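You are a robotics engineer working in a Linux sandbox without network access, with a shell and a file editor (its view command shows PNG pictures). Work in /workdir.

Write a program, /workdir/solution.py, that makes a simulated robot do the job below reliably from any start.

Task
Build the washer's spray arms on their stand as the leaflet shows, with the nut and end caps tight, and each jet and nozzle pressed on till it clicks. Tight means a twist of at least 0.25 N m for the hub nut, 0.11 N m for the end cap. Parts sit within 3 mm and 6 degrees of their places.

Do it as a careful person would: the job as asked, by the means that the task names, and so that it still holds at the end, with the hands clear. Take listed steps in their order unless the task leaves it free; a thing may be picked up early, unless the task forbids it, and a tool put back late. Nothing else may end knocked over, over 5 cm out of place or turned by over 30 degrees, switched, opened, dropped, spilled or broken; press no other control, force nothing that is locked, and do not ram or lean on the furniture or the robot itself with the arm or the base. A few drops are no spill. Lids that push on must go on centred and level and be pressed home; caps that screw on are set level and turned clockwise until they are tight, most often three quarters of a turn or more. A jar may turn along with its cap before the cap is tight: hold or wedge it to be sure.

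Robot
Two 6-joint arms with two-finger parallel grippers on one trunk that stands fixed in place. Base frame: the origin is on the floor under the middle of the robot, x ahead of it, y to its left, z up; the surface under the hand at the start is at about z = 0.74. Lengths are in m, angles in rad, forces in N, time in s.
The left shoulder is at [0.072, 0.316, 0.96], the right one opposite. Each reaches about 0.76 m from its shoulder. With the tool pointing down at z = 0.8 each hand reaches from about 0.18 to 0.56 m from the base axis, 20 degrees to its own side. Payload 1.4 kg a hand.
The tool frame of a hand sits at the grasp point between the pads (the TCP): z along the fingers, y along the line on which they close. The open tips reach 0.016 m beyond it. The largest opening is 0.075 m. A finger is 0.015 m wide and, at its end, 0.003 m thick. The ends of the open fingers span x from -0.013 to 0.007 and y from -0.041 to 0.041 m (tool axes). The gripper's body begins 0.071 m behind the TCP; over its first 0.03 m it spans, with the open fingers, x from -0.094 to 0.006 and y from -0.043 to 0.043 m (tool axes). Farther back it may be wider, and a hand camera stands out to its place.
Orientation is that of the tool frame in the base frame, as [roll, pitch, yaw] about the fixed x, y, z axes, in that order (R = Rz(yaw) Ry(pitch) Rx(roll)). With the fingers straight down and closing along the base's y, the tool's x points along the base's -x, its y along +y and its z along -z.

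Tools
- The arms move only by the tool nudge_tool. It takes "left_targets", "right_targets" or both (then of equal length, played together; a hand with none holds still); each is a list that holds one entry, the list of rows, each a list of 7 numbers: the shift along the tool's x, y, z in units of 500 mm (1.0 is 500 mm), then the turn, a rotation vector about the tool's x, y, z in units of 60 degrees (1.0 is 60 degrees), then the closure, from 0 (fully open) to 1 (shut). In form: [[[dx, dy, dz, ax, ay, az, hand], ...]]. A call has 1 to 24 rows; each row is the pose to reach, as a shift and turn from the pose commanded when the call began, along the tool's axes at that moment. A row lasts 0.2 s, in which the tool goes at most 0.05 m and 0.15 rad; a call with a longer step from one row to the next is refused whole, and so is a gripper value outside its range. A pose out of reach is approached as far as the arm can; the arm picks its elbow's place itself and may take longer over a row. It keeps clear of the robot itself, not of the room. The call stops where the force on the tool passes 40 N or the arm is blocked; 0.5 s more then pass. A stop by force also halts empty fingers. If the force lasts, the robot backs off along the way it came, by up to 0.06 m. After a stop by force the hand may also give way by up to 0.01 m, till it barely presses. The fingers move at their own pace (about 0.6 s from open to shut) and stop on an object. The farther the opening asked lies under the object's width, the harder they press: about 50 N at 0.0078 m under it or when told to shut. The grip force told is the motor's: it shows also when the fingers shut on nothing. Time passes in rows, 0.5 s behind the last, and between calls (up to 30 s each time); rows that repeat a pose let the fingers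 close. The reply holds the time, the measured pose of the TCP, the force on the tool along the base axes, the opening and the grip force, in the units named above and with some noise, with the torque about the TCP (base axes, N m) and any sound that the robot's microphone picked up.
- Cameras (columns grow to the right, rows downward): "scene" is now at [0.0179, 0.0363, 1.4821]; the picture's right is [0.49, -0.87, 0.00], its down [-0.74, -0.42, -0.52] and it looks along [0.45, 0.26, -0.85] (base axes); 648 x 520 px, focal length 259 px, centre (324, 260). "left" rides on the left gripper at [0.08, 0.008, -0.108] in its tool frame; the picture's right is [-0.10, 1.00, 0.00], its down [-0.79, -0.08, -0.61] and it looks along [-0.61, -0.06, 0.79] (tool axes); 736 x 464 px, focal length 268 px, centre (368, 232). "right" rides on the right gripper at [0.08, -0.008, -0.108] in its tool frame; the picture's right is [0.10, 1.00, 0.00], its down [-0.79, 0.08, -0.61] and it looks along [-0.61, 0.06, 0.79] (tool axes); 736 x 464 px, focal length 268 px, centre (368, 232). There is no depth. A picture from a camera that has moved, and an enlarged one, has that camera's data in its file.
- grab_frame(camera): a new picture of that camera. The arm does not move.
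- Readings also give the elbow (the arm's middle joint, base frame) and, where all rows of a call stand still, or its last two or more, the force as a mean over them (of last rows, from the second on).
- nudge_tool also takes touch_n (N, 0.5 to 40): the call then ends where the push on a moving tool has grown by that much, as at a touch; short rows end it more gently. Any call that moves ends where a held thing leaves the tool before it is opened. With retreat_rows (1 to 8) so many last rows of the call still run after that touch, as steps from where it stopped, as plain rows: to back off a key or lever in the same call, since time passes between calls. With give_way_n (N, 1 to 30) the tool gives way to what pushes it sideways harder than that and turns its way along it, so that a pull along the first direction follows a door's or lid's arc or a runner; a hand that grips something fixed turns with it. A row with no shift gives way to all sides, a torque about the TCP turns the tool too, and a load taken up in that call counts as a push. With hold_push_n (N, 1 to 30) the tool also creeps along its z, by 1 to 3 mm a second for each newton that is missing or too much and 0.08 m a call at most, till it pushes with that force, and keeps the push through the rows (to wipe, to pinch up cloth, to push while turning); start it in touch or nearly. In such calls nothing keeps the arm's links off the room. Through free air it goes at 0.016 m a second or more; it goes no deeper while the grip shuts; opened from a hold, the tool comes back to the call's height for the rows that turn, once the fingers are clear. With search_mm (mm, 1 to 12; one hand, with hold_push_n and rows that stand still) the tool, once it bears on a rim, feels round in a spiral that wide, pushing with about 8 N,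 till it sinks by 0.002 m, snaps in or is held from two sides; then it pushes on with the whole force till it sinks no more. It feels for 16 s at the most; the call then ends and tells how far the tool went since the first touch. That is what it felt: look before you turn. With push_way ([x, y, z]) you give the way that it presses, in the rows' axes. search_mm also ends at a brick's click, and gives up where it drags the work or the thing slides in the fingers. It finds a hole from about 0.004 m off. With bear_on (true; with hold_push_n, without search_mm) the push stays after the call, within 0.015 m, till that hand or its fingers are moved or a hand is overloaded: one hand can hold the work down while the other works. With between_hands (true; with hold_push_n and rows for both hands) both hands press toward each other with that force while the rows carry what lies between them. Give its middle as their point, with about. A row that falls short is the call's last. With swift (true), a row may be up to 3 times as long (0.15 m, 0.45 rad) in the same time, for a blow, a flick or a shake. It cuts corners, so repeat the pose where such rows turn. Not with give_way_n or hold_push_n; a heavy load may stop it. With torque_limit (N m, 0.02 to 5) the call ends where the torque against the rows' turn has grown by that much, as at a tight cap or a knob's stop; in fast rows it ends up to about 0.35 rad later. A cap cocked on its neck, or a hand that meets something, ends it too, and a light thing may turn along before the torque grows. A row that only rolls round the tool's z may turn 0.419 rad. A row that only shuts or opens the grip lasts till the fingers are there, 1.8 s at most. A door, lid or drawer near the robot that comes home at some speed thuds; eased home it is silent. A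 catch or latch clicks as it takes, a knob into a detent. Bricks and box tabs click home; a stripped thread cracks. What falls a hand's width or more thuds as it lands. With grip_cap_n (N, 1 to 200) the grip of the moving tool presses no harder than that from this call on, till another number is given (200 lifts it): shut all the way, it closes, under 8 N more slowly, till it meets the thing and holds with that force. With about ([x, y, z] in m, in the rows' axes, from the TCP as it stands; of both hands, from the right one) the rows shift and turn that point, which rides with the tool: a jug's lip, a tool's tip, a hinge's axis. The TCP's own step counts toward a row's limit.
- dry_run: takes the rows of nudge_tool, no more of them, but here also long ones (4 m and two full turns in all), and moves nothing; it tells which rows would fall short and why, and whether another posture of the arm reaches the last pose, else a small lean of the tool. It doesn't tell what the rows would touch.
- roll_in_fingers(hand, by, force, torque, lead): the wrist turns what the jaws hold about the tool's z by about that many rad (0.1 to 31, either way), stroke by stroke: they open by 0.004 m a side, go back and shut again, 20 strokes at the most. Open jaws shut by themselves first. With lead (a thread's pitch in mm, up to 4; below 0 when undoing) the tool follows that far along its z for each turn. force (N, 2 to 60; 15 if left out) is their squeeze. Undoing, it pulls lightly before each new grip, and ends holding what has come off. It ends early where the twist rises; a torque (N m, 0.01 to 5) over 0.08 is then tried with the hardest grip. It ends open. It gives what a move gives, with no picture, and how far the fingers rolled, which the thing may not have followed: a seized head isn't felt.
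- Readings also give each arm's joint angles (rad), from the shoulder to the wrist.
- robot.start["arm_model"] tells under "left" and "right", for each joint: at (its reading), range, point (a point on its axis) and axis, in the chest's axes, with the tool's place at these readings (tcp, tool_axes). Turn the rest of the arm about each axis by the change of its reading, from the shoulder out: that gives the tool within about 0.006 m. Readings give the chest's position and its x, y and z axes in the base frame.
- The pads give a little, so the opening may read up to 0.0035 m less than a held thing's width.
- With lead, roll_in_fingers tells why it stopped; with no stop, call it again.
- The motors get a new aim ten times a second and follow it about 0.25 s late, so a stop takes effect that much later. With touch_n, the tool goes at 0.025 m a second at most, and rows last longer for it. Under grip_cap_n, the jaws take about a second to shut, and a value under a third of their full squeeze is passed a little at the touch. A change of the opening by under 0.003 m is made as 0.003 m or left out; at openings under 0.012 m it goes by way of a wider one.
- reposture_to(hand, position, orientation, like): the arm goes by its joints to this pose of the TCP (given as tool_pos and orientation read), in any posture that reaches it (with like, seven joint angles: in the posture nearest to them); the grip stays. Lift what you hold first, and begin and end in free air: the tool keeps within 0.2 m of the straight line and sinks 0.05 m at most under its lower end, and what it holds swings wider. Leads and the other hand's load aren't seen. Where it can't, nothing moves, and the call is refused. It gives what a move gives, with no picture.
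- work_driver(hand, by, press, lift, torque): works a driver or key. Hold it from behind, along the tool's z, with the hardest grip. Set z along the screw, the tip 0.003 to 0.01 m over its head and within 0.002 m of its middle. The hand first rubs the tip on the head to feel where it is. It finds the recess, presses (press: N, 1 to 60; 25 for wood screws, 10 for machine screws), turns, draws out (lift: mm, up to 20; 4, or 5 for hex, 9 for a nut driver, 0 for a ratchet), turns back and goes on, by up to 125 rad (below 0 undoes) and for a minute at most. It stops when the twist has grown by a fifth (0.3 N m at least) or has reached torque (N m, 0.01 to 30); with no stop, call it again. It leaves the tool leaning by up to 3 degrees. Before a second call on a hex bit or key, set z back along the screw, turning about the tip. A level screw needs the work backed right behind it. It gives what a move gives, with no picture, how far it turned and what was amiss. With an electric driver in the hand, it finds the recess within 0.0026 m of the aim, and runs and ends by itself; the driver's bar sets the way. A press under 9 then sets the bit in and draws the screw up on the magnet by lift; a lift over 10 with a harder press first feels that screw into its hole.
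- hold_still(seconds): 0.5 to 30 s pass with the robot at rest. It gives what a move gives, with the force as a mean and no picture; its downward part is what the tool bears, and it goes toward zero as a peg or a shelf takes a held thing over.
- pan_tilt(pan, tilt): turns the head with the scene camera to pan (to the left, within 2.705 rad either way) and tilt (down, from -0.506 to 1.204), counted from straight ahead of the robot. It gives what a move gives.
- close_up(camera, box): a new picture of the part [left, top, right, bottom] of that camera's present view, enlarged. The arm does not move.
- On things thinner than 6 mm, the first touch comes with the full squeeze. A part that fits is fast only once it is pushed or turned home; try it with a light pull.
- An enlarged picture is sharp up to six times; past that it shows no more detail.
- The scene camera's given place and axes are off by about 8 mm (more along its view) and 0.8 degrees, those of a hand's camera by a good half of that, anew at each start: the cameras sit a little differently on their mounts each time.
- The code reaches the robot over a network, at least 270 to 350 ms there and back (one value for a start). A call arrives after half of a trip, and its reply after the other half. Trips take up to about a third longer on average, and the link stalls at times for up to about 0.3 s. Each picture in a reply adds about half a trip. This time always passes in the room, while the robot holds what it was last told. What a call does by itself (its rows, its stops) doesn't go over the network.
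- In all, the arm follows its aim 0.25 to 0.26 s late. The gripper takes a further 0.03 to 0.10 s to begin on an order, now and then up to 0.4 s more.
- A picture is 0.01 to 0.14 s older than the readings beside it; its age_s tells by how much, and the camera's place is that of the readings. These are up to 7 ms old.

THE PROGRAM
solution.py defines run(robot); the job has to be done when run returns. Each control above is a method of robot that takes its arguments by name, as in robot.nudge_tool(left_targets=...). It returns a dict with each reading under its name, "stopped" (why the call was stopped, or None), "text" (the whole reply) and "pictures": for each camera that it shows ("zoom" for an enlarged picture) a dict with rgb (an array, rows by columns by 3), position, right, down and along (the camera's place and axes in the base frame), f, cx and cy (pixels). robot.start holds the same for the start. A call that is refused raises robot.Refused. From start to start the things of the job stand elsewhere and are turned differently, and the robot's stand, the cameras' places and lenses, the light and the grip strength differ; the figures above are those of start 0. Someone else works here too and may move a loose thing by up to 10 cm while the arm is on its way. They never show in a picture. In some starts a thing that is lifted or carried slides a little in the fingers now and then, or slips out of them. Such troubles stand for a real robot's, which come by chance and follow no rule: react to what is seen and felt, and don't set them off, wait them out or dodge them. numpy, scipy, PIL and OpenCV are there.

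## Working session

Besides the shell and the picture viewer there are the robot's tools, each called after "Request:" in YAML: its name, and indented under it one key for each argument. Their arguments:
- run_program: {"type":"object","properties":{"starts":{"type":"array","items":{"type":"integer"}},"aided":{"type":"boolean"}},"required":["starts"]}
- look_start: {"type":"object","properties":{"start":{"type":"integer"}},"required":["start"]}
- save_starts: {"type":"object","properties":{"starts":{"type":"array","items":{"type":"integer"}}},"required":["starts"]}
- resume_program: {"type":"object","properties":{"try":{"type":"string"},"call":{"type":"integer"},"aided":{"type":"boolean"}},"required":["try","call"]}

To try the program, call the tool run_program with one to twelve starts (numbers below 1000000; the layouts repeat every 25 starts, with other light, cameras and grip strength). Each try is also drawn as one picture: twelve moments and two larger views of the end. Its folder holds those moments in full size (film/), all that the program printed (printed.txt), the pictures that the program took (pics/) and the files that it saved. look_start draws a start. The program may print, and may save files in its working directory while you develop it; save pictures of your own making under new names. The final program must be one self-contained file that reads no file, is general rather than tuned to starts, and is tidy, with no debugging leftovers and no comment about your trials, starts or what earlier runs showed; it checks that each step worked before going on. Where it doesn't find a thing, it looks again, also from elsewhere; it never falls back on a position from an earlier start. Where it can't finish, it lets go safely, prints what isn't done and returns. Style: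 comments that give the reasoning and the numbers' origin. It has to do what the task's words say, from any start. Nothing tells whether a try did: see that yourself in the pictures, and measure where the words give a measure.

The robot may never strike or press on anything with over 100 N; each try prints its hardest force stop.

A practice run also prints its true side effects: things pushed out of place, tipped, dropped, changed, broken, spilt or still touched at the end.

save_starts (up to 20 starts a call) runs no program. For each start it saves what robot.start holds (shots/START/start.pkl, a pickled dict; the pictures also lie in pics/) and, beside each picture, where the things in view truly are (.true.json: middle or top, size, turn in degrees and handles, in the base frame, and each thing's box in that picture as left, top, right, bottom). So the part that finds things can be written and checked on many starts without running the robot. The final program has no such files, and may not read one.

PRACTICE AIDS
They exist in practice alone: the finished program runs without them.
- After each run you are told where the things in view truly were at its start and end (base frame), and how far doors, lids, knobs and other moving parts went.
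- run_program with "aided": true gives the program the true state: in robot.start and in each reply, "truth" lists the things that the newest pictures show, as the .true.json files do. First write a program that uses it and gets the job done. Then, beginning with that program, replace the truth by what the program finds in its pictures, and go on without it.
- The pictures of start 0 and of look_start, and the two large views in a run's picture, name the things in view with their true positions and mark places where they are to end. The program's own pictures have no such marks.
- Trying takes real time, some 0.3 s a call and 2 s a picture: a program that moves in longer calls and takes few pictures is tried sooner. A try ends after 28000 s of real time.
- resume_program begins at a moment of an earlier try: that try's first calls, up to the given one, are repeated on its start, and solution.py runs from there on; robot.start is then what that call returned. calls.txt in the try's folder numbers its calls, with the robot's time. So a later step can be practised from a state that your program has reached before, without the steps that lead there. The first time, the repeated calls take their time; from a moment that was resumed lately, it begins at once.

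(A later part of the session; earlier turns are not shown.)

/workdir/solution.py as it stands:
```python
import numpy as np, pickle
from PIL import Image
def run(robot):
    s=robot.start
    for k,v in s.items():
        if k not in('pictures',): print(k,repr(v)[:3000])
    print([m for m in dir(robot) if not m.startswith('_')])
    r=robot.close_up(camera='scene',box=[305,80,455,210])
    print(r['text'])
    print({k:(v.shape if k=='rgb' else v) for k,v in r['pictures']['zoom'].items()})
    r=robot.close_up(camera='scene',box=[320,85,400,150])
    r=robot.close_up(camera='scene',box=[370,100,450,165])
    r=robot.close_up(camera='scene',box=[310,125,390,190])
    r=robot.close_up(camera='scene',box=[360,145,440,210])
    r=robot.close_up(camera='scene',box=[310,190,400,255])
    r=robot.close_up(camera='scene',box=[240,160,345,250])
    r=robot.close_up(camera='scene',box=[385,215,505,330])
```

View /workdir/pics/a.png

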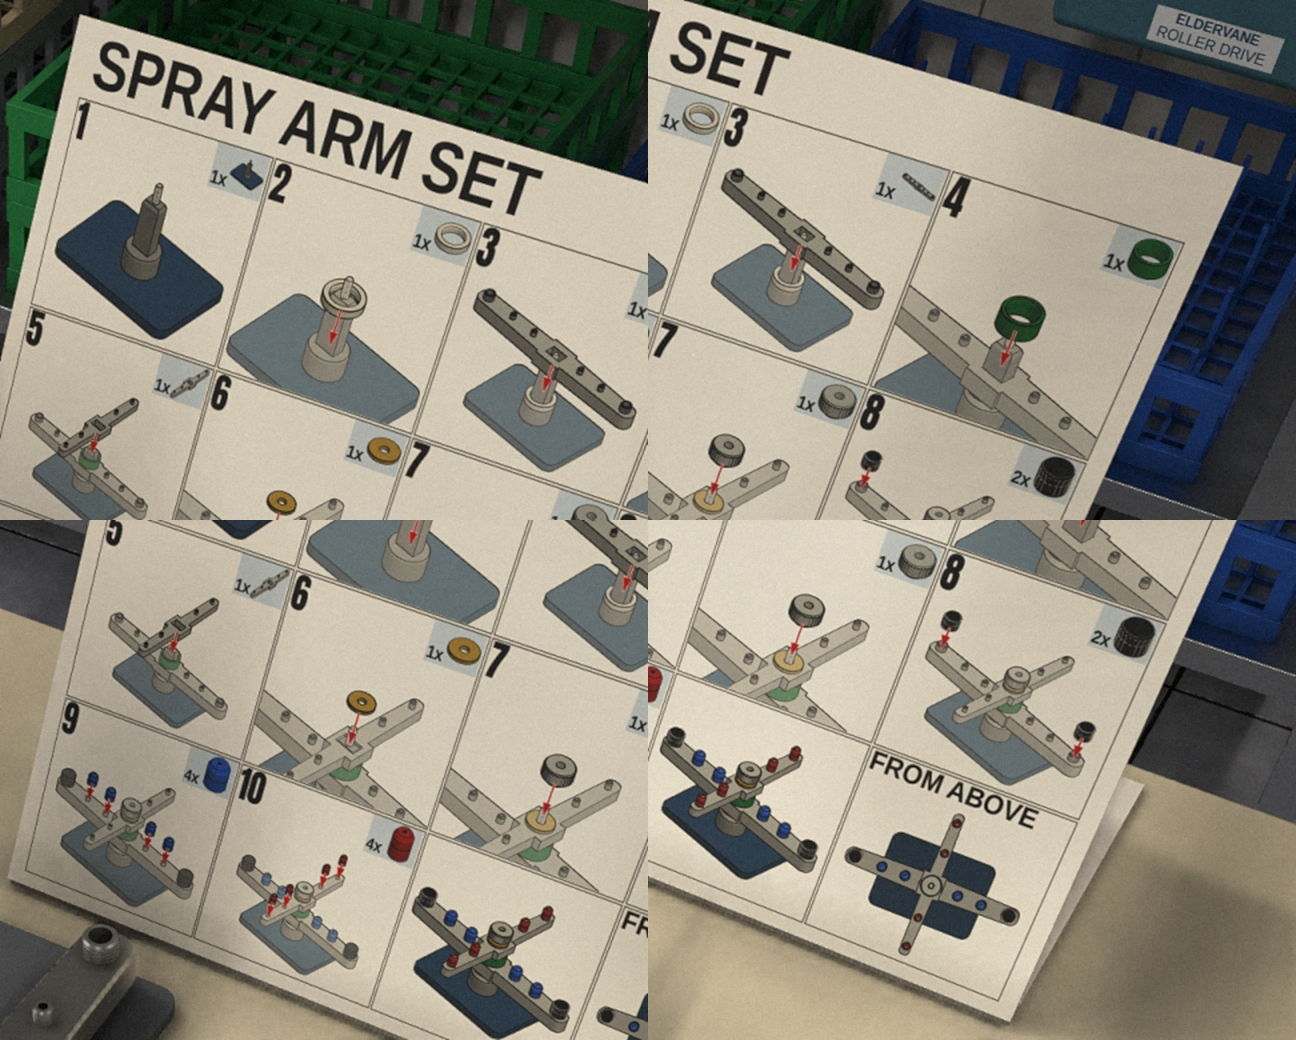

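View /workdir/pics/b.png

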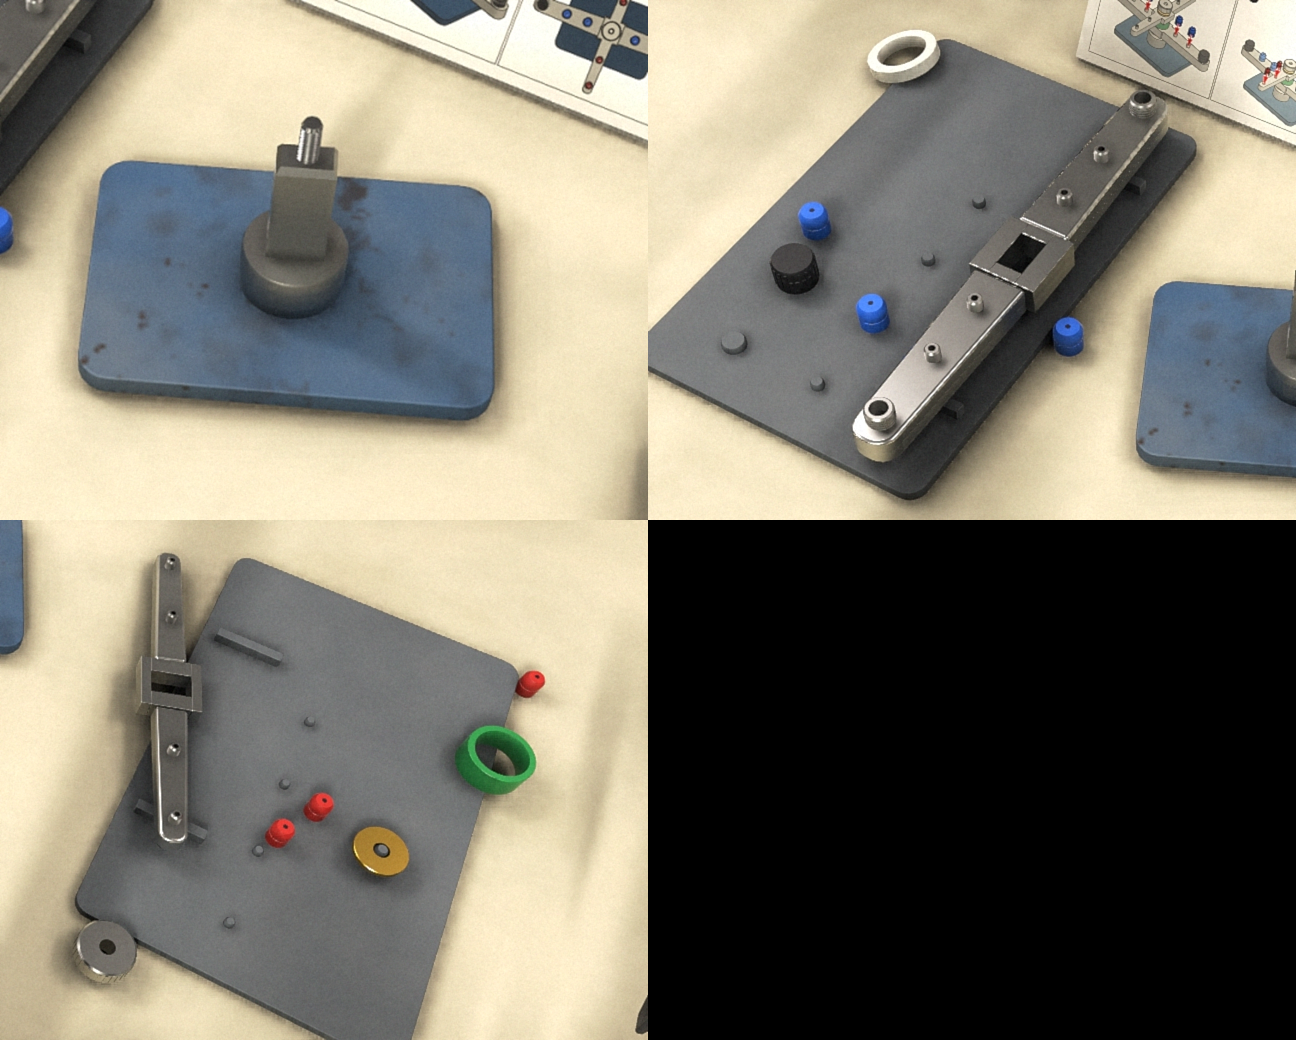

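```bash
cd /workdir; python -c "
from PIL import Image
import pickle
for k in range(2):
  W=Image.new('RGB',(648*3,520*2))
  for i in range(6):
    s=pickle.load(open(f'shots/{k*6+i+1}/start.pkl','rb'))
    W.paste(Image.fromarray(s['pictures']['scene']['rgb']),((i%3)*648,(i//3)*520))
  W.save(f'pics/s{k}.png')
"
python - <<'E'
import json,pickle,numpy as np
for i in range(20):
    s=pickle.load(open(f'/workdir/shots/{i}/start.pkl','rb'))
    t=json.load(open(f'/workdir/shots/{i}/pics/000_scene.true.json'))['things']
    print(i,s['left_tool_pos'],s['right_tool_pos'],s['head pan, tilt'],s['chest position'],len(t), round(s['pictures']['scene']['f']),round(s['pictures']['left']['f']))
    print('   ',' | '.join(f"{x['name'].split()[0][:4]}{x['name'].split()[1][:3]} {x['centre'][0]:.2f},{x['centre'][1]:.2f},{x['foot_top_z'][0]:.3f} y{x['yaw']:.0f}"+(f" T{x['tilt']}" if x['tilt'] else '') for x in t))
E
```

```text
0 [0.1854, 0.5223, 1.0212] [0.3991, -0.3057, 0.884] [0.517, 1.025] [0.0002, -0.0, 0.9603] 16 259 268
    armsta 0.56,0.25,0.740 y-66 | bearrin 0.68,0.63,0.738 y154 T14 | washarm 0.55,0.44,0.757 y0 | armspa 0.62,-0.20,0.748 y-57 | rinsarm 0.56,0.02,0.740 y-160 T4 | thruwas 0.51,-0.15,0.758 y-90 | hubnut 0.35,-0.02,0.740 y-38 | endcap 0.24,0.49,0.740 y28 | endcap 0.47,0.57,0.748 y-90 | washjet 0.23,0.56,0.740 y-111 | washjet 0.47,0.51,0.748 y-90 | washjet 0.52,0.39,0.740 y-176 | washjet 0.52,0.58,0.748 y127 | rinsnoz 0.25,-0.14,0.740 y10 | rinsnoz 0.49,-0.09,0.748 y125 | rinsnoz 0.52,-0.10,0.748 y-124
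1 [0.303, 0.1531, 1.0239] [0.2677, -0.4545, 1.0202] [0.059, 0.946] [-0.0, 0.0001, 0.9599] 16 277 268
    armsta 0.46,0.05,0.740 y108 | bearrin 0.54,0.45,0.748 y-14 | washarm 0.55,0.29,0.757 y0 | armspa 0.72,-0.31,0.748 y24 | rinsarm 0.55,-0.17,0.757 y0 | thruwas 0.51,-0.30,0.758 y-90 | hubnut 0.38,-0.28,0.748 y39 | endcap 0.41,0.42,0.748 y-90 | endcap 0.46,0.40,0.748 y-141 | washjet 0.33,0.43,0.740 y56 T180 | washjet 0.47,0.35,0.748 y-90 | washjet 0.67,0.44,0.748 y-60 | rinsnoz 0.46,-0.32,0.748 y-103 | rinsnoz 0.51,-0.10,0.740 y66 T180 | rinsnoz 0.51,-0.24,0.748 y-84 | rinsnoz 0.67,-0.25,0.748 y-102
2 [0.2403, 0.49, 1.0192] [0.2786, -0.4303, 1.0183] [0.239, 1.127] [-0.0, 0.0, 0.96] 16 250 268
    armsta 0.50,0.14,0.740 y114 | bearrin 0.65,0.53,0.738 y-105 T16 | washarm 0.55,0.34,0.757 y0 | armspa 0.69,-0.27,0.748 y-143 | rinsarm 0.55,-0.12,0.757 y0 | thruwas 0.51,-0.25,0.758 y-90 | hubnut 0.46,-0.03,0.740 y120 | endcap 0.29,0.44,0.740 y-90 | endcap 0.47,0.47,0.748 y-90 | washjet 0.25,0.27,0.740 y171 | washjet 0.49,0.39,0.748 y-119 | washjet 0.53,0.41,0.748 y-90 | washjet 0.70,0.42,0.748 y59 | rinsnoz 0.40,-0.06,0.740 y75 | rinsnoz 0.47,-0.18,0.748 y-90 | rinsnoz 0.53,-0.18,0.748 y-90
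3 [0.2622, 0.468, 1.0205] [0.2645, -0.4575, 1.0191] [0.255, 1.045] [0.0001, -0.0, 0.96] 16 306 268
    armsta 0.51,0.06,0.740 y-74 | bearrin 0.70,0.49,0.748 y-92 | washarm 0.55,0.34,0.757 y0 | armspa 0.57,-0.27,0.748 y-108 | rinsarm 0.55,-0.12,0.757 y0 | thruwas 0.51,-0.25,0.758 y-90 | hubnut 0.34,-0.26,0.740 y-134 | endcap 0.27,0.42,0.740 y69 | endcap 0.44,0.48,0.748 y-172 | washjet 0.47,0.27,0.740 y-156 | washjet 0.47,0.41,0.748 y-90 | washjet 0.55,0.39,0.748 y76 | washjet 0.64,0.41,0.748 y92 | rinsnoz 0.26,-0.08,0.740 y-123 | rinsnoz 0.47,-0.18,0.748 y-90 | rinsnoz 0.50,-0.17,0.748 y4
4 [0.2402, 0.4792, 1.0214] [0.3984, -0.3018, 0.8834] [0.234, 0.878] [-0.0, 0.0, 0.9598] 16 292 268
    armsta 0.54,0.11,0.740 y27 | bearrin 0.71,0.45,0.748 y-75 | washarm 0.49,0.30,0.740 y0 T42 | armspa 0.68,-0.28,0.748 y-114 | rinsarm 0.55,-0.12,0.757 y0 | thruwas 0.51,-0.25,0.758 y-90 | hubnut 0.34,-0.27,0.740 y-2 | endcap 0.41,0.47,0.748 y-90 | endcap 0.47,0.47,0.748 y-90 | washjet 0.40,0.39,0.748 y112 | washjet 0.47,0.41,0.748 y-90 | washjet 0.48,0.37,0.748 y124 | washjet 0.59,0.50,0.748 y93 | rinsnoz 0.45,-0.05,0.740 y141 | rinsnoz 0.49,-0.19,0.748 y47 | rinsnoz 0.54,-0.20,0.748 y-78
5 [0.2771, 0.1929, 1.0232] [0.284, -0.4327, 1.0195] [0.199, 1.005] [-0.0001, 0.0001, 0.9601] 16 260 268
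    armsta 0.54,0.12,0.740 y171 | bearrin 0.55,0.50,0.748 y37 | washarm 0.55,0.34,0.757 y0 | armspa 0.57,-0.30,0.748 y-57 | rinsarm 0.54,-0.09,0.738 y179 T42 | thruwas 0.51,-0.25,0.758 y-90 | hubnut 0.31,-0.06,0.740 y-53 | endcap 0.23,0.42,0.740 y101 | endcap 0.42,0.44,0.748 y-139 | washjet 0.31,0.32,0.740 y-32 | washjet 0.47,0.41,0.748 y-90 | washjet 0.72,0.46,0.748 y133 | rinsnoz 0.36,-0.14,0.740 y12 | rinsnoz 0.47,-0.18,0.748 y-90 | rinsnoz 0.56,-0.18,0.748 y-121 | rinsnoz 0.61,-0.24,0.748 y108
6 [0.068, 0.5708, 1.0152] [0.3992, -0.3011, 0.8843] [0.869, 0.97] [-0.0, 0.0001, 0.9601] 16 325 268
    armsta 0.39,0.43,0.740 y140 | bearrin 0.18,0.85,0.737 y-86 T17 | washarm 0.22,0.63,0.757 y45 | armspa 0.67,0.16,0.740 y-132 T17 | rinsarm 0.54,0.30,0.757 y45 | thruwas 0.60,0.18,0.758 y-45 | hubnut 0.39,0.14,0.740 y-94 | endcap 0.02,0.65,0.748 y91 | endcap 0.07,0.67,0.748 y-45 | washjet 0.02,0.54,0.737 y55 T123 | washjet 0.12,0.62,0.748 y-45 | washjet 0.19,0.69,0.748 y76 | washjet 0.10,0.75,0.748 y33 | rinsnoz 0.43,0.17,0.748 y148 | rinsnoz 0.53,0.20,0.748 y-45 | rinsnoz 0.56,0.24,0.748 y64
7 [0.3082, 0.306, 1.0169] [0.173, -0.5271, 1.0187] [-0.281, 1.045] [0.0001, 0.0001, 0.9599] 16 323 268
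    armsta 0.53,-0.19,0.740 y-114 | bearrin 0.61,0.23,0.737 y32 T16 | washarm 0.55,0.04,0.757 y0 | armspa 0.62,-0.55,0.748 y32 | rinsarm 0.55,-0.42,0.757 y0 | thruwas 0.51,-0.55,0.758 y-90 | hubnut 0.37,-0.58,0.748 y167 | endcap 0.41,0.17,0.748 y-90 | endcap 0.47,0.17,0.748 y-90 | washjet 0.26,0.16,0.740 y-80 | washjet 0.47,0.09,0.748 y-178 | washjet 0.49,-0.01,0.740 y86 | washjet 0.71,0.19,0.748 y168 | rinsnoz 0.36,-0.36,0.740 y-40 | rinsnoz 0.55,-0.51,0.748 y-58 | rinsnoz 0.48,-0.47,0.748 y8
8 [0.3089, 0.3005, 1.019] [0.2891, -0.1754, 1.023] [-0.209, 0.998] [-0.0, -0.0002, 0.96] 16 337 268
    armsta 0.51,-0.08,0.740 y-150 | bearrin 0.66,0.19,0.748 y64 | washarm 0.55,0.12,0.757 y177 | armspa 0.71,-0.39,0.748 y-94 | rinsarm 0.55,-0.33,0.757 y0 | thruwas 0.51,-0.46,0.758 y-90 | hubnut 0.38,-0.47,0.748 y-12 | endcap 0.41,0.27,0.748 y-90 | endcap 0.47,0.27,0.748 y-90 | washjet 0.36,0.26,0.739 y31 T27 | washjet 0.47,0.20,0.748 y-90 | washjet 0.53,0.20,0.748 y-90 | washjet 0.73,0.29,0.739 y-21 T25 | rinsnoz 0.36,-0.32,0.740 y-52 | rinsnoz 0.49,-0.38,0.748 y-87 | rinsnoz 0.55,-0.42,0.748 y-14
9 [0.2804, 0.1857, 1.0231] [0.3987, -0.3013, 0.8838] [0.284, 1.014] [-0.0001, -0.0, 0.96] 16 296 268
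    armsta 0.48,0.16,0.740 y-68 | bearrin 0.63,0.58,0.748 y135 | washarm 0.55,0.44,0.757 y0 | armspa 0.66,-0.17,0.748 y60 | rinsarm 0.55,-0.02,0.757 y0 | thruwas 0.51,-0.15,0.758 y-90 | hubnut 0.39,-0.13,0.748 y-91 | endcap 0.23,0.48,0.740 y-48 | endcap 0.47,0.57,0.748 y-90 | washjet 0.37,0.37,0.740 y-13 | washjet 0.49,0.51,0.748 y60 | washjet 0.53,0.51,0.748 y-90 | washjet 0.49,0.64,0.740 y178 T90 | rinsnoz 0.43,-0.18,0.748 y10 | rinsnoz 0.47,-0.08,0.748 y-90 | rinsnoz 0.55,-0.09,0.748 y108
10 [0.2124, 0.5118, 1.0236] [0.3985, -0.2964, 0.8839] [0.239, 1.131] [0.0, 0.0, 0.96] 16 258 268
    armsta 0.46,0.15,0.740 y18 | bearrin 0.64,0.55,0.748 y-105 | washarm 0.55,0.39,0.757 y0 | armspa 0.73,-0.16,0.737 y-141 T16 | rinsarm 0.55,-0.07,0.757 y0 | thruwas 0.51,-0.20,0.758 y-90 | hubnut 0.34,-0.08,0.740 y-6 | endcap 0.22,0.41,0.740 y1 | endcap 0.47,0.52,0.748 y-90 | washjet 0.25,0.47,0.740 y-170 | washjet 0.47,0.46,0.748 y-90 | washjet 0.53,0.46,0.748 y-90 | washjet 0.57,0.62,0.740 y81 T180 | rinsnoz 0.44,-0.03,0.740 y-173 | rinsnoz 0.49,-0.16,0.748 y-71 | rinsnoz 0.56,-0.15,0.748 y-168
11 [0.2521, 0.4764, 1.0216] [0.2752, -0.4459, 1.0196] [0.33, 0.89] [-0.0001, -0.0001, 0.96] 16 246 268
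    armsta 0.50,0.09,0.740 y-73 | bearrin 0.57,0.47,0.748 y135 | washarm 0.49,0.29,0.736 y171 T26 | armspa 0.58,-0.25,0.748 y41 | rinsarm 0.54,-0.12,0.757 y1 | thruwas 0.50,-0.25,0.758 y-89 | hubnut 0.40,-0.27,0.748 y30 | endcap 0.41,0.47,0.748 y-90 | endcap 0.44,0.40,0.748 y-134 | washjet 0.28,0.39,0.740 y-60 | washjet 0.57,0.37,0.748 y78 | washjet 0.51,0.40,0.748 y-53 | washjet 0.65,0.42,0.748 y54 | rinsnoz 0.38,-0.14,0.748 y176 | rinsnoz 0.51,-0.17,0.748 y174 | rinsnoz 0.57,-0.17,0.748 y115
12 [0.3056, 0.301, 1.0176] [0.3073, -0.3725, 1.0228] [-0.255, 0.984] [-0.0001, -0.0001, 0.9602] 16 258 268
    armsta 0.53,-0.18,0.740 y-50 | bearrin 0.69,0.23,0.738 y-53 T13 | washarm 0.55,0.04,0.757 y0 | armspa 0.63,-0.49,0.748 y48 | rinsarm 0.55,-0.38,0.736 y-179 T25 | thruwas 0.51,-0.55,0.758 y-90 | hubnut 0.45,-0.55,0.748 y-82 | endcap 0.41,0.17,0.748 y-90 | endcap 0.47,0.17,0.748 y-90 | washjet 0.33,0.17,0.740 y164 T180 | washjet 0.47,0.10,0.748 y-90 | washjet 0.53,0.10,0.748 y-90 | washjet 0.63,0.12,0.748 y126 | rinsnoz 0.39,-0.55,0.748 y-74 | rinsnoz 0.47,-0.48,0.748 y-90 | rinsnoz 0.54,-0.45,0.748 y-115
13 [0.3089, 0.2975, 1.0203] [0.1659, -0.5275, 1.0215] [-0.229, 1.119] [0.0001, -0.0001, 0.96] 16 250 268
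    armsta 0.51,-0.18,0.740 y125 | bearrin 0.55,0.23,0.737 y123 T17 | washarm 0.55,0.04,0.757 y0 | armspa 0.71,-0.52,0.748 y-9 | rinsarm 0.55,-0.42,0.757 y0 | thruwas 0.51,-0.55,0.758 y-90 | hubnut 0.33,-0.54,0.740 y-149 | endcap 0.41,0.17,0.748 y-90 | endcap 0.47,0.17,0.748 y-90 | washjet 0.42,-0.03,0.740 y54 | washjet 0.47,0.10,0.748 y-90 | washjet 0.53,0.10,0.748 y-90 | washjet 0.73,0.14,0.738 y152 T26 | rinsnoz 0.50,-0.49,0.748 y-30 | rinsnoz 0.57,-0.51,0.748 y-20 | rinsnoz 0.70,-0.64,0.740 y169 T180
14 [0.3013, 0.155, 1.0236] [0.3939, -0.3023, 0.8882] [0.199, 0.859] [-0.0002, -0.0001, 0.9601] 16 328 268
    armsta 0.47,0.10,0.740 y0 | bearrin 0.65,0.39,0.748 y-108 | washarm 0.55,0.34,0.757 y0 | armspa 0.73,-0.25,0.739 y-82 T16 | rinsarm 0.55,-0.12,0.757 y0 | thruwas 0.51,-0.25,0.758 y-90 | hubnut 0.40,-0.22,0.748 y43 | endcap 0.41,0.47,0.748 y-90 | endcap 0.47,0.47,0.748 y-90 | washjet 0.31,0.32,0.740 y5 | washjet 0.48,0.39,0.748 y3 | washjet 0.53,0.41,0.748 y-90 | rinsnoz 0.45,-0.17,0.748 y97 | rinsnoz 0.47,-0.20,0.748 y-96 | rinsnoz 0.49,-0.17,0.748 y98 | rinsnoz 0.64,-0.28,0.748 y149
15 [0.2344, 0.4984, 1.0207] [0.3987, -0.3006, 0.8832] [0.173, 1.101] [0.0, 0.0001, 0.9601] 16 301 268
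    armsta 0.53,0.14,0.740 y37 | bearrin 0.66,0.51,0.748 y-101 | washarm 0.55,0.34,0.757 y0 | armspa 0.73,-0.20,0.738 y-115 T15 | rinsarm 0.55,-0.12,0.757 y0 | thruwas 0.51,-0.25,0.758 y-90 | hubnut 0.34,-0.24,0.740 y94 | endcap 0.41,0.47,0.748 y-90 | endcap 0.47,0.47,0.748 y-90 | washjet 0.29,0.44,0.740 y29 | washjet 0.49,0.40,0.748 y68 | washjet 0.53,0.41,0.748 y-90 | washjet 0.57,0.49,0.748 y15 | rinsnoz 0.39,-0.23,0.748 y79 | rinsnoz 0.47,-0.18,0.748 y-90 | rinsnoz 0.51,-0.17,0.748 y22
16 [0.2813, 0.1858, 1.0235] [0.2647, -0.071, 1.0236] [0.119, 0.99] [-0.0002, -0.0, 0.9601] 16 327 268
    armsta 0.55,0.10,0.740 y45 | bearrin 0.63,0.51,0.748 y31 | washarm 0.55,0.34,0.757 y0 | armspa 0.48,-0.32,0.738 y-112 T15 | rinsarm 0.55,-0.12,0.757 y0 | thruwas 0.51,-0.25,0.758 y-90 | hubnut 0.36,-0.09,0.735 y47 T21 | endcap 0.41,0.50,0.748 y89 | endcap 0.47,0.47,0.748 y-90 | washjet 0.37,0.44,0.748 y145 | washjet 0.47,0.41,0.748 y-90 | washjet 0.53,0.41,0.748 y-90 | washjet 0.49,0.54,0.738 y-180 T90 | rinsnoz 0.36,-0.28,0.739 y91 T90 | rinsnoz 0.47,-0.18,0.748 y-90 | rinsnoz 0.56,-0.20,0.748 y-136
17 [0.2904, 0.1605, 1.0239] [0.2906, -0.422, 1.0191] [0.024, 0.991] [-0.0002, 0.0, 0.96] 16 275 268
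    armsta 0.54,0.15,0.740 y-158 | bearrin 0.52,0.53,0.739 y-99 T14 | washarm 0.55,0.34,0.757 y0 | armspa 0.73,-0.19,0.737 y-41 T16 | rinsarm 0.54,-0.09,0.739 y26 T5 | thruwas 0.51,-0.25,0.758 y-90 | hubnut 0.34,-0.04,0.740 y104 | endcap 0.41,0.47,0.748 y-90 | endcap 0.47,0.47,0.748 y-90 | washjet 0.41,0.41,0.748 y-90 | washjet 0.47,0.41,0.748 y-90 | washjet 0.53,0.41,0.748 y-90 | washjet 0.58,0.49,0.748 y125 | rinsnoz 0.46,-0.26,0.748 y-56 | rinsnoz 0.52,-0.21,0.748 y85 | rinsnoz 0.56,-0.22,0.748 y-46
18 [0.2613, 0.0841, 1.0248] [0.264, -0.4582, 1.02] [0.241, 0.895] [-0.0001, -0.0, 0.9599] 16 281 268
    armsta 0.54,0.09,0.740 y55 | bearrin 0.56,0.44,0.748 y142 | washarm 0.55,0.29,0.757 y0 | armspa 0.72,-0.27,0.748 y147 | rinsarm 0.55,-0.17,0.757 y0 | thruwas 0.51,-0.30,0.758 y-90 | hubnut 0.33,-0.29,0.740 y-50 | endcap 0.38,0.42,0.748 y-48 | endcap 0.47,0.42,0.748 y-90 | washjet 0.39,0.35,0.748 y-60 | washjet 0.47,0.35,0.748 y-90 | washjet 0.53,0.35,0.748 y-90 | washjet 0.72,0.35,0.748 y-98 | rinsnoz 0.40,-0.10,0.740 y28 | rinsnoz 0.58,-0.24,0.748 y122 | rinsnoz 0.55,-0.24,0.748 y-32
19 [0.2354, 0.4859, 1.0224] [0.3997, -0.2995, 0.8836] [0.058, 0.881] [-0.0, 0.0, 0.9599] 16 301 268
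    armsta 0.51,0.15,0.740 y-140 | bearrin 0.56,0.52,0.748 y-86 | washarm 0.55,0.34,0.757 y0 | armspa 0.62,-0.31,0.739 y-100 T19 | rinsarm 0.55,-0.12,0.757 y-2 | thruwas 0.50,-0.25,0.758 y-92 | hubnut 0.32,-0.11,0.740 y6 | endcap 0.25,0.39,0.740 y-75 | endcap 0.47,0.47,0.748 y-90 | washjet 0.26,0.28,0.740 y106 | washjet 0.47,0.41,0.748 y-90 | washjet 0.51,0.41,0.748 y169 | washjet 0.62,0.50,0.748 y-132 | rinsnoz 0.38,-0.19,0.748 y107 | rinsnoz 0.56,-0.19,0.748 y-171 | rinsnoz 0.53,-0.18,0.748 y-92
```

View /workdir/pics/s0.png

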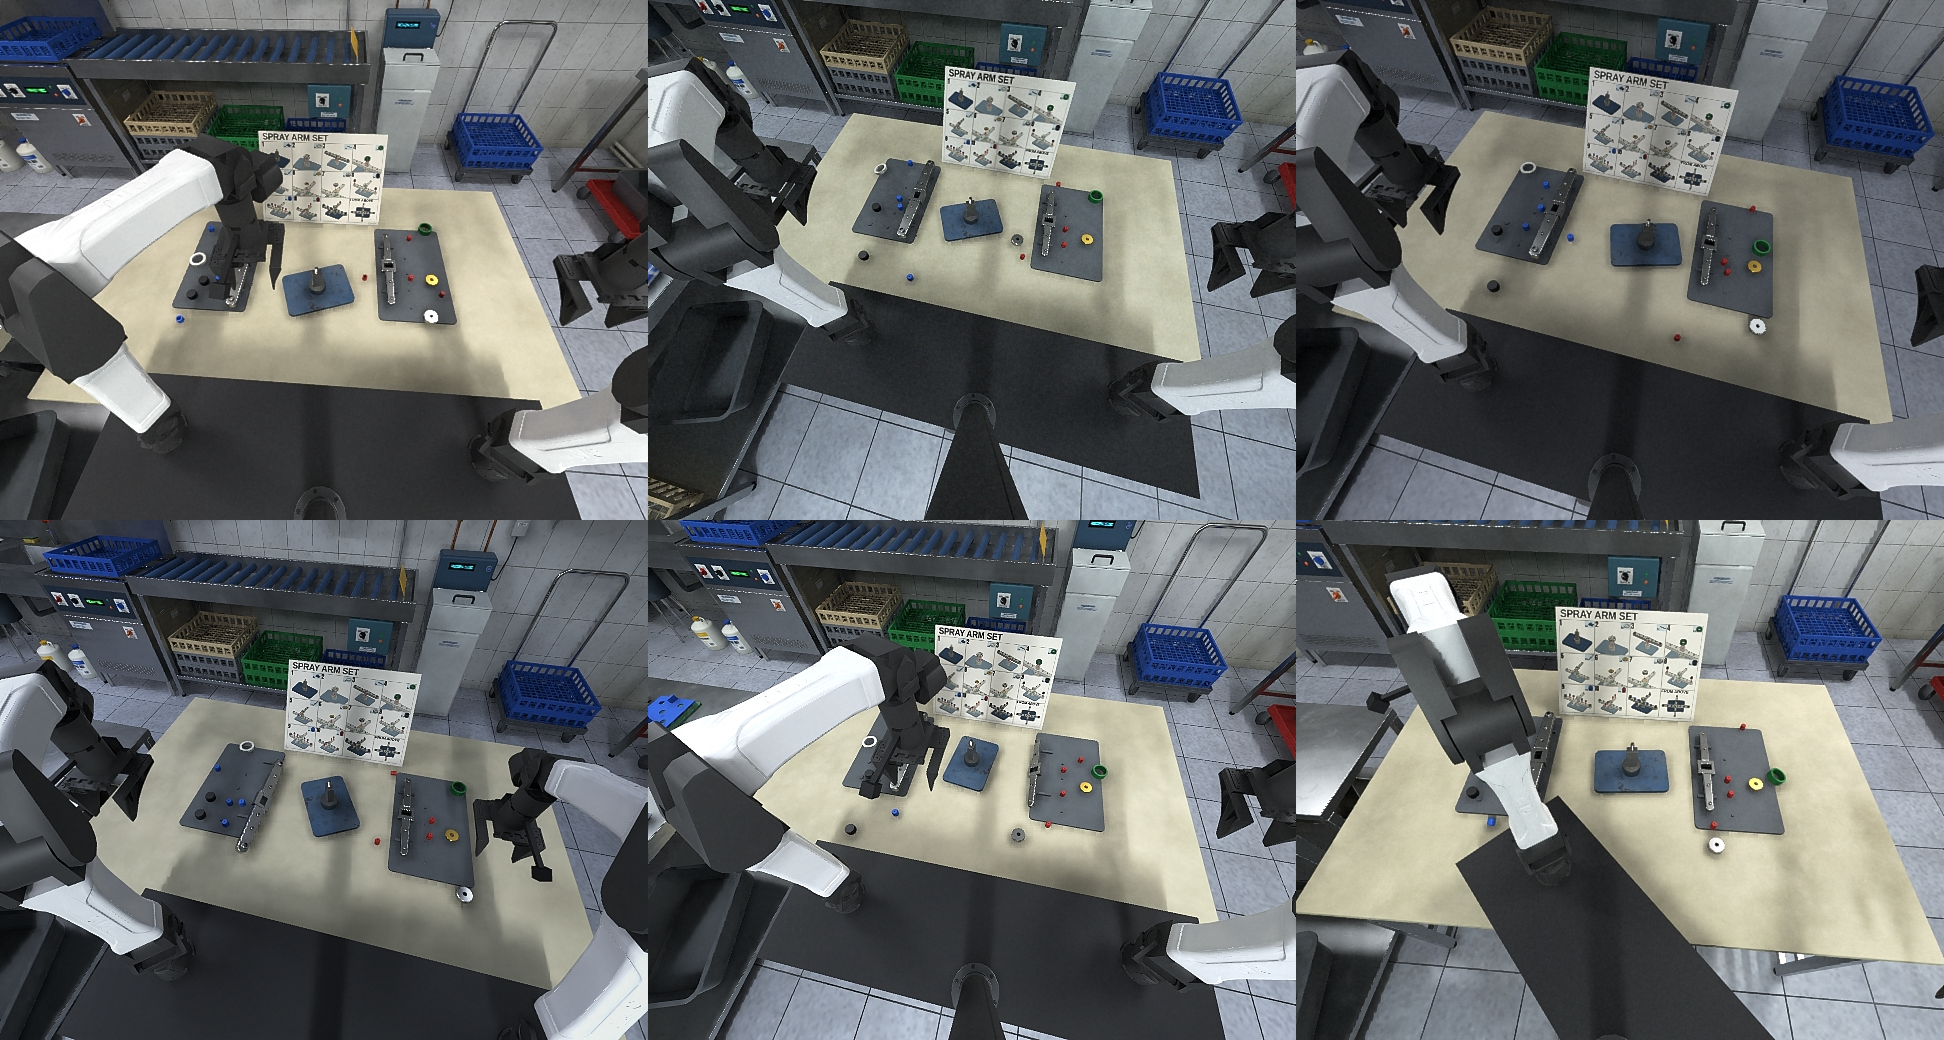

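```bash
mkdir -p /workdir/dev; cd /workdir/dev; cat > kin0.py <<'E'
import numpy as np, pickle
from scipy.spatial.transform import Rotation as Rot
np.set_printoptions(precision=4,suppress=True,linewidth=160)
def fk(m,q):
    R=np.eye(3);t=np.zeros(3);P=[];A=[]
    for a0,p,ax,qi in zip(m['at'],m['point'],m['axis'],q):
        p=np.array(p);ax=np.array(ax)
        if not ax.any(): P.append(R@p+t);A.append(ax);continue
        ax=ax/np.linalg.norm(ax)
        P.append(R@p+t);A.append(R@ax)
        Ri=Rot.from_rotvec(ax*(qi-a0)).as_matrix()
        t=t+R@(p-Ri@p);R=R@Ri
    return R@np.array(m['tcp'])+t, R@np.array(m['tool_axes']).T,np.array(P),np.array(A)
if __name__=='__main__':
  for i in (0,1,6):
    s=pickle.load(open(f'../shots/{i}/start.pkl','rb'))
    for h in('left','right'):
        p,R,P,A=fk(s['arm_model'][h],[0,0,0,np.pi/2,0,np.pi/2,0])
        print(i,h,p);print(R);print(np.c_[P,A])
        if i: break
E
python kin0.py
```

```text
0 left [0.5654 0.3    0.28  ]
[[-0.0001 -0.0001  1.    ]
 [ 0.0001  1.      0.0001]
 [-1.      0.0001 -0.0001]]
[[ 0.06    0.3    -0.0409  0.      0.     -1.    ]
 [ 0.08    0.3     0.     -0.      1.      0.    ]
 [ 0.08    0.3     0.      0.      0.      0.    ]
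 [ 0.0801  0.3     0.264  -0.      1.     -0.    ]
 [ 0.325   0.2999  0.324  -0.      1.     -0.    ]
 [ 0.3991  0.2999  0.3635  0.0001  0.      1.    ]
 [ 0.4343  0.3     0.3239 -1.     -0.0001  0.0001]]
0 right [ 0.5654 -0.3     0.28  ]
[[-0.     -0.      1.    ]
 [ 0.      1.      0.    ]
 [-1.      0.     -0.0001]]
[[ 0.06   -0.3    -0.0409  0.      0.      1.    ]
 [ 0.08   -0.3     0.      0.      1.      0.    ]
 [ 0.08   -0.3     0.      0.      0.      0.    ]
 [ 0.08   -0.3     0.264   0.      1.      0.    ]
 [ 0.325  -0.3     0.324   0.      1.     -0.    ]
 [ 0.3991 -0.3     0.3635  0.      0.     -1.    ]
 [ 0.4343 -0.3     0.324   1.      0.     -0.0001]]
1 left [0.5652 0.3001 0.28  ]
[[-0.0001 -0.      1.    ]
 [-0.0001  1.      0.0001]
 [-1.     -0.0001 -0.0001]]
[[ 0.06    0.3    -0.0409  0.      0.     -1.    ]
 [ 0.08    0.2999 -0.     -0.      1.      0.    ]
 [ 0.08    0.2999 -0.      0.      0.      0.    ]
 [ 0.08    0.3     0.264  -0.      1.      0.    ]
 [ 0.325   0.3     0.324  -0.      1.      0.    ]
 [ 0.399   0.3     0.3635  0.0001 -0.      1.    ]
 [ 0.4342  0.3     0.324  -1.     -0.0001  0.0001]]
6 left [0.5654 0.3    0.28  ]
[[ 0.0002  0.0001  1.    ]
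 [ 0.      1.     -0.    ]
 [-1.     -0.      0.0002]]
[[ 0.06    0.3    -0.0409  0.      0.     -1.    ]
 [ 0.08    0.3     0.      0.0001  1.      0.    ]
 [ 0.08    0.3     0.      0.      0.      0.    ]
 [ 0.08    0.2999  0.264   0.0001  1.     -0.    ]
 [ 0.325   0.3     0.324   0.0001  1.     -0.    ]
 [ 0.399   0.3     0.3635 -0.0001  0.      1.    ]
 [ 0.4343  0.3     0.3241 -1.      0.     -0.0002]]
```

```bash
cd /workdir/dev; cat > kin.py <<'E'
import numpy as np
from scipy.spatial.transform import Rotation as Rot
SIDE={'left':1,'right':-1}
def rx(a): c,s=np.cos(a),np.sin(a); return np.array([[1,0,0],[0,c,-s],[0,s,c]])
def ry(a): c,s=np.cos(a),np.sin(a); return np.array([[c,0,s],[0,1,0],[-s,0,c]])
def rz(a): c,s=np.cos(a),np.sin(a); return np.array([[c,-s,0],[s,c,0],[0,0,1]])
def pose(R,p):
    T=np.eye(4);T[:3,:3]=R;T[:3,3]=p;return T
LO=np.array([-2.583,-1.536,0.035,-1.536,0.035,-2.059]);HI=np.array([3.019,2.059,3.054,1.536,3.107,2.059])
def canon(h,q7):
    """six angles: yaw(+z), shoulder, elbow, wrist pitch, wrist yaw, roll"""
    q=np.array(q7)[[0,1,3,4,5,6]].astype(float)
    q[4]-=np.pi/2
    if h=='left': q[[0,4,5]]*=-1
    return q
def uncanon(h,q):
    q=np.array(q,float)
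    if h=='left': q[[0,4,5]]*=-1
    q[4]+=np.pi/2
    return q
def fk(h,q,full=False):
    R=rz(q[0]);p0=np.array([0.06,0.3*SIDE[h],0.96]);P=[p0];A=[np.array([0,0,1.])]
    p=p0+R@[0.02,0,0];P.append(p);A.append(R[:,1]);R=R@ry(q[1])
    p=p+R@[0,0,0.264];P.append(p);A.append(R[:,1]);R=R@ry(q[2]-np.pi/2)
    p=p+R@[0.245,0,0.06];P.append(p);A.append(R[:,1]);R=R@ry(q[3])
    p=p+R@[0.074,0,0];P.append(p);A.append(-R[:,2]);R=R@rz(-q[4])
    P.append(p);A.append(R[:,0]);R=R@rx(q[5])
    p=p+R@[0.1663,0,-0.044]
    T=pose(R@ry(np.pi/2),p)
    return (T,np.array(P),np.array(A)) if full else T
def ik(h,T):
    """returns q, margin (rad to nearest limit; reach counted as elbow bend) or None"""
    R=T[:3,:3];w=T[:3,3]-0.1663*R[:,2]-0.044*R[:,0]-[0.06,0.3*SIDE[h],0.96]
    q1=np.arctan2(w[1],w[0]);M=rz(-q1)@R@ry(-np.pi/2)
    q5=-np.arcsin(np.clip(M[1,0],-1,1));phi=np.arctan2(-M[2,0],M[0,0])
    N=rz(q5)@ry(-phi)@M;q6=np.arctan2(N[2,1],N[1,1])
    r=np.hypot(w[0],w[1])-0.02-0.074*np.cos(phi);z=w[2]+0.074*np.sin(phi)
    a,b=0.264,np.hypot(0.245,0.06);d=np.hypot(r,z)
    c=(d*d-a*a-b*b)/(2*a*b)
    if abs(c)>1: return None,a+b-d
    bend=np.arccos(c)
    q2=np.arctan2(r,z)-np.arctan2(b*np.sin(bend),a+b*np.cos(bend))
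    q3=bend+np.arctan2(0.06,0.245)
    q4=phi-q2-(q3-np.pi/2)
    q=np.array([q1,q2,q3,q4,q5,q6]);u=uncanon(h,q)
    return q,min(np.min(u-LO),np.min(HI-u),bend)
def tool(yaw,tilt=0.,roll=0.):
    """hand heading yaw, fingers tilted outward by tilt from straight down"""
    return rz(yaw)@ry(-tilt)@np.diag([-1.,1,-1])@rz(roll)
def reading(r,h):
    return pose(Rot.from_euler('xyz',r[h+'_orientation']).as_matrix(),r[h+'_tool_pos'])
E
python - <<'E'
import pickle,numpy as np
from kin import *
np.set_printoptions(precision=4,suppress=True,linewidth=160)
for i in (0,1,6):
    s=pickle.load(open(f'../shots/{i}/start.pkl','rb'))
    for h in SIDE:
        q=canon(h,s[h+'_joint angles']);T=reading(s,h)
        print(np.abs(fk(h,q)-T).max(),ik(h,T)[0]-q)
# reach table
for z in (0.76,0.82,0.87,0.95):
  for tilt in (0,10,20,30,45,60,75,90):
    out=[]
    for roll in (0,60,90,110):
      ok=[r for r in np.arange(0.05,0.85,0.005) if (lambda a:a[0] is not None and a[1]>0.1)(ik('left',pose(tool(0,np.radians(tilt),np.radians(roll)),[0.06+r,0.3,z])))]
      out.append(f'{min(ok):.2f}-{max(ok):.3f}' if ok else '-')
    print(z,tilt,out)
E
```

```text
0.001113304654859315 [-0.0011 -0.001   0.0007  0.0007 -0.0011 -0.0006]
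0.0007996709302898319 [-0.0004 -0.0005  0.0005 -0.0006 -0.0008 -0.    ]
0.0016993335121028247 [-0.0013  0.0008 -0.0018  0.0002 -0.0009  0.0004]
0.0026153703096224966 [-0.0009 -0.0006  0.0005 -0.0013 -0.0005  0.0017]
0.0016859388555622613 [-0.0001 -0.0027  0.0028 -0.0019  0.0014 -0.0008]
0.0014146343584326357 [-0.0017 -0.0005  0.0018  0.0001 -0.0009 -0.0013]
0.76 0 ['0.08-0.490', '0.09-0.510', '0.11-0.530', '0.13-0.545']
0.76 10 ['0.12-0.530', '0.14-0.550', '0.16-0.570', '0.17-0.585']
0.76 20 ['0.16-0.570', '0.18-0.590', '0.20-0.615', '0.22-0.625']
0.76 30 ['0.21-0.615', '0.22-0.635', '0.24-0.650', '0.26-0.665']
0.76 45 ['0.27-0.670', '0.28-0.685', '0.05-0.700', '0.05-0.710']
0.76 60 ['0.33-0.720', '0.05-0.725', '0.05-0.735', '0.05-0.740']
0.76 75 ['0.48-0.745', '0.08-0.745', '0.05-0.745', '0.05-0.745']
0.76 90 ['0.60-0.750', '0.61-0.740', '0.05-0.730', '0.05-0.725']
0.82 0 ['0.05-0.480', '0.05-0.500', '0.05-0.520', '0.07-0.535']
0.82 10 ['0.06-0.520', '0.07-0.540', '0.10-0.565', '0.12-0.580']
0.82 20 ['0.11-0.565', '0.13-0.585', '0.16-0.605', '0.18-0.620']
0.82 30 ['0.17-0.605', '0.19-0.625', '0.22-0.645', '0.24-0.660']
0.82 45 ['0.25-0.670', '0.27-0.685', '0.05-0.700', '0.05-0.710']
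0.82 60 ['0.31-0.720', '0.05-0.730', '0.05-0.740', '0.05-0.745']
0.82 75 ['0.42-0.755', '0.08-0.755', '0.05-0.760', '0.05-0.760']
0.82 90 ['0.58-0.765', '0.59-0.760', '0.05-0.750', '0.05-0.750']
0.87 0 ['0.05-0.460', '0.05-0.480', '0.05-0.500', '0.05-0.515']
0.87 10 ['0.05-0.510', '0.05-0.530', '0.05-0.550', '0.05-0.565']
0.87 20 ['0.05-0.550', '0.05-0.575', '0.05-0.595', '0.05-0.610']
0.87 30 ['0.07-0.595', '0.06-0.615', '0.05-0.640', '0.05-0.655']
0.87 45 ['0.14-0.660', '0.09-0.675', '0.05-0.695', '0.05-0.705']
0.87 60 ['0.29-0.715', '0.05-0.725', '0.05-0.740', '0.05-0.745']
0.87 75 ['0.35-0.755', '0.08-0.760', '0.05-0.765', '0.05-0.765']
0.87 90 ['0.54-0.770', '0.56-0.770', '0.05-0.765', '0.05-0.760']
0.95 0 ['0.06-0.390', '0.07-0.415', '0.09-0.435', '0.11-0.450']
0.95 10 ['0.06-0.465', '0.07-0.490', '0.08-0.510', '0.10-0.530']
0.95 20 ['0.06-0.520', '0.07-0.540', '0.09-0.565', '0.10-0.585']
0.95 30 ['0.06-0.565', '0.08-0.590', '0.10-0.610', '0.11-0.630']
0.95 45 ['0.10-0.635', '0.11-0.655', '0.12-0.675', '0.13-0.690']
0.95 60 ['0.17-0.695', '0.13-0.710', '0.14-0.730', '0.15-0.740']
0.95 75 ['0.30-0.745', '0.15-0.755', '0.15-0.760', '0.35-0.765']
0.95 90 ['0.37-0.770', '0.44-0.770', '0.10-0.770', '0.07-0.770']
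```

```bash
cd /workdir/dev; cat > build.sh <<'E'
#!/bin/bash
# usage: build.sh a.py b.py ... -> ../solution.py
cd /workdir/dev; cat "$@" | grep -v '^from \(kin\|mot\|vis\)[a-z0-9_]* import' > ../solution.py; python -m py_compile ../solution.py
E
chmod +x build.sh
cat > mot0.py <<'E'
import pickle,time
from kin import *
np.set_printoptions(precision=4,suppress=True,linewidth=160)
def inv(T): return np.linalg.inv(T)
def rotvec(R): return Rot.from_matrix(R).as_rotvec()
def lerp(A,B,s):
    return pose(A[:3,:3]@Rot.from_rotvec(s*rotvec(A[:3,:3].T@B[:3,:3])).as_matrix(),A[:3,3]+s*(B[:3,3]-A[:3,3]))
LOG=[]
class Arm:
    def __init__(s,robot,h):
        s.robot=robot;s.h=h;s.r=robot.start;s.cmd=reading(s.r,h);s.grip=1-s.r[h+'_grip_width']/0.075 if s.r[h+'_finger_force']<3 else 1.
        s.grip=float(np.clip(s.grip,0,1))
    @property
    def T(s): return reading(s.r,s.h)
    def log(s,name,r,**kw):
        LOG.append(dict(name=name,h=s.h,cmd=s.cmd.copy(),r={k:v for k,v in r.items() if k not in('pictures',)},**kw))
    def rows(s,poses,grips=None,**kw):
        rows=[]
        for i,P in enumerate(poses):
            D=inv(s.cmd)@P
            rows.append([*map(float,D[:3,3]/0.5),*map(float,rotvec(D[:3,:3])/(np.pi/3)),float(s.grip if grips is None else grips[i])])
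        t=time.time()
        s.r=s.robot.nudge_tool(**{s.h+'_targets':[rows]},**kw)
        s.cmd=poses[-1].copy()
        if grips is not None: s.grip=grips[-1]
        if s.r['stopped']:
            print('STOP',s.r['stopped']);s.cmd=s.T
        s.log('nudge',s.r,kw=kw)
        return s.r
    def go(s,T,step=0.045,turn=0.135,hold=1,**kw):
        D=inv(s.cmd)@T
        n=int(max(1,np.ceil(np.linalg.norm(D[:3,3])/step),np.ceil(np.linalg.norm(rotvec(D[:3,:3]))/turn)))
        P=[lerp(s.cmd,T,(i+1)/n) for i in range(n)]+[T]*hold
        for i in range(0,len(P),24):
            r=s.rows(P[i:i+24],**kw)
            if r['stopped']: break
        return r
    def err(s):
        return np.r_[(s.T[:3,3]-s.cmd[:3,3])*1000,np.degrees(rotvec(s.T[:3,:3]@s.cmd[:3,:3].T))].round(2)
    def width(s,w,n=2,**kw):
        return s.rows([s.cmd]*n,[float(np.clip(1-w/0.075,0,1))]*n,**kw)
    def pic(s,cam=None,box=None):
        cam=cam or s.h
        r=s.robot.grab_frame(camera=cam) if box is None else s.robot.close_up(camera=cam,box=[float(b) for b in box])
        p=r['pictures'][cam if box is None else 'zoom']
        s.log('pic',r,cam=cam,pic=p)
        return p
    def zoom(s,cam,ref,X,k):
        d=np.array(X)-ref['position'];z=d@ref['along'];u=ref['cx']+ref['f']*d@ref['right']/z;v=ref['cy']+ref['f']*d@ref['down']/z
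        H,W=ref['rgb'].shape[:2];w,h=W/k/2,H/k/2
        u=np.clip(u,w,W-w);v=np.clip(v,h,H-h)
        return s.pic(cam,[round(u-w),round(v-h),round(u+w),round(v+h)])
def save(): pickle.dump(LOG,open('log.pkl','wb'))
def extra(r):
    return [l for l in r['text'].split('\n') if not l.startswith(('left_','right_','chest','head','time_s'))]
E
cat > e1.py <<'E'
def run(robot):
    import os
    print(os.getcwd(),os.cpu_count())
    L=Arm(robot,'left');R=Arm(robot,'right')
    D=np.radians
    try:
        r=L.go(L.cmd@pose(np.eye(3),[0,0,-0.001]));print(r['text'],list(r.keys()),list(r['pictures']),L.err())
        st=np.array([0.564,0.246,0.863])
        for yaw,tilt,roll,off in [(0,20,0,[-0.06,0,0.05]),(-10,30,0,[-0.02,0,0.04]),(-10,30,40,[-0.02,0,0.04]),(-10,30,-40,[-0.02,0,0.04]),(-10,60,0,[-0.08,0,0.02]),(-10,0,0,[-0.12,0.02,0.0])]:
            T=pose(tool(D(yaw),D(tilt),D(roll)),st+off)
            print(ik('left',T))
            t=time.time();L.go(T);print('go',time.time()-t,L.err(),L.r['left_force'],extra(L.r),L.r['time_s'])
            t=time.time();p=L.pic();print('pic',time.time()-t)
            L.zoom('left',p,st-[0,0,0.03],3)
        for k in range(6):
            L.go(pose(L.cmd[:3,:3],L.cmd[:3,3]+[0,0.001,0]));print('y+1',L.err(),L.r['left_force'])
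        for k in range(6):
            L.go(pose(L.cmd[:3,:3],L.cmd[:3,3]+[0,-0.001,0]));print('y-1',L.err(),L.r['left_force'])
        for k in range(8):
            L.go(pose(L.cmd[:3,:3],L.cmd[:3,3]+[0,0,0.001]));print('z+1',L.err(),L.r['left_force'])
        for k in range(8):
            L.go(pose(L.cmd[:3,:3],L.cmd[:3,3]+[0,0,-0.001]));print('z-1',L.err(),L.r['left_force'])
        for k in range(8):
            L.go(pose(L.cmd[:3,:3],L.cmd[:3,3]+[-0.001,0,0]));print('x-1',L.err(),L.r['left_force'])
        for k in range(8):
            L.go(pose(L.cmd[:3,:3],L.cmd[:3,3]+[0.001,0,0]));print('x+1',L.err(),L.r['left_force'])
        for w in (0.05,0.03,0.015,0):
            L.width(w);print(L.r['left_grip_width'],L.r['left_finger_force'],L.r['time_s']);L.pic()
        L.pic('left',[300,130,484,246])
        print(robot.dry_run(left_targets=[[[0,0,0.5,0,0,0,0]]])['text'])
    finally: save()
E
./build.sh kin.py mot0.py e1.py
```

```text
(no output)
```

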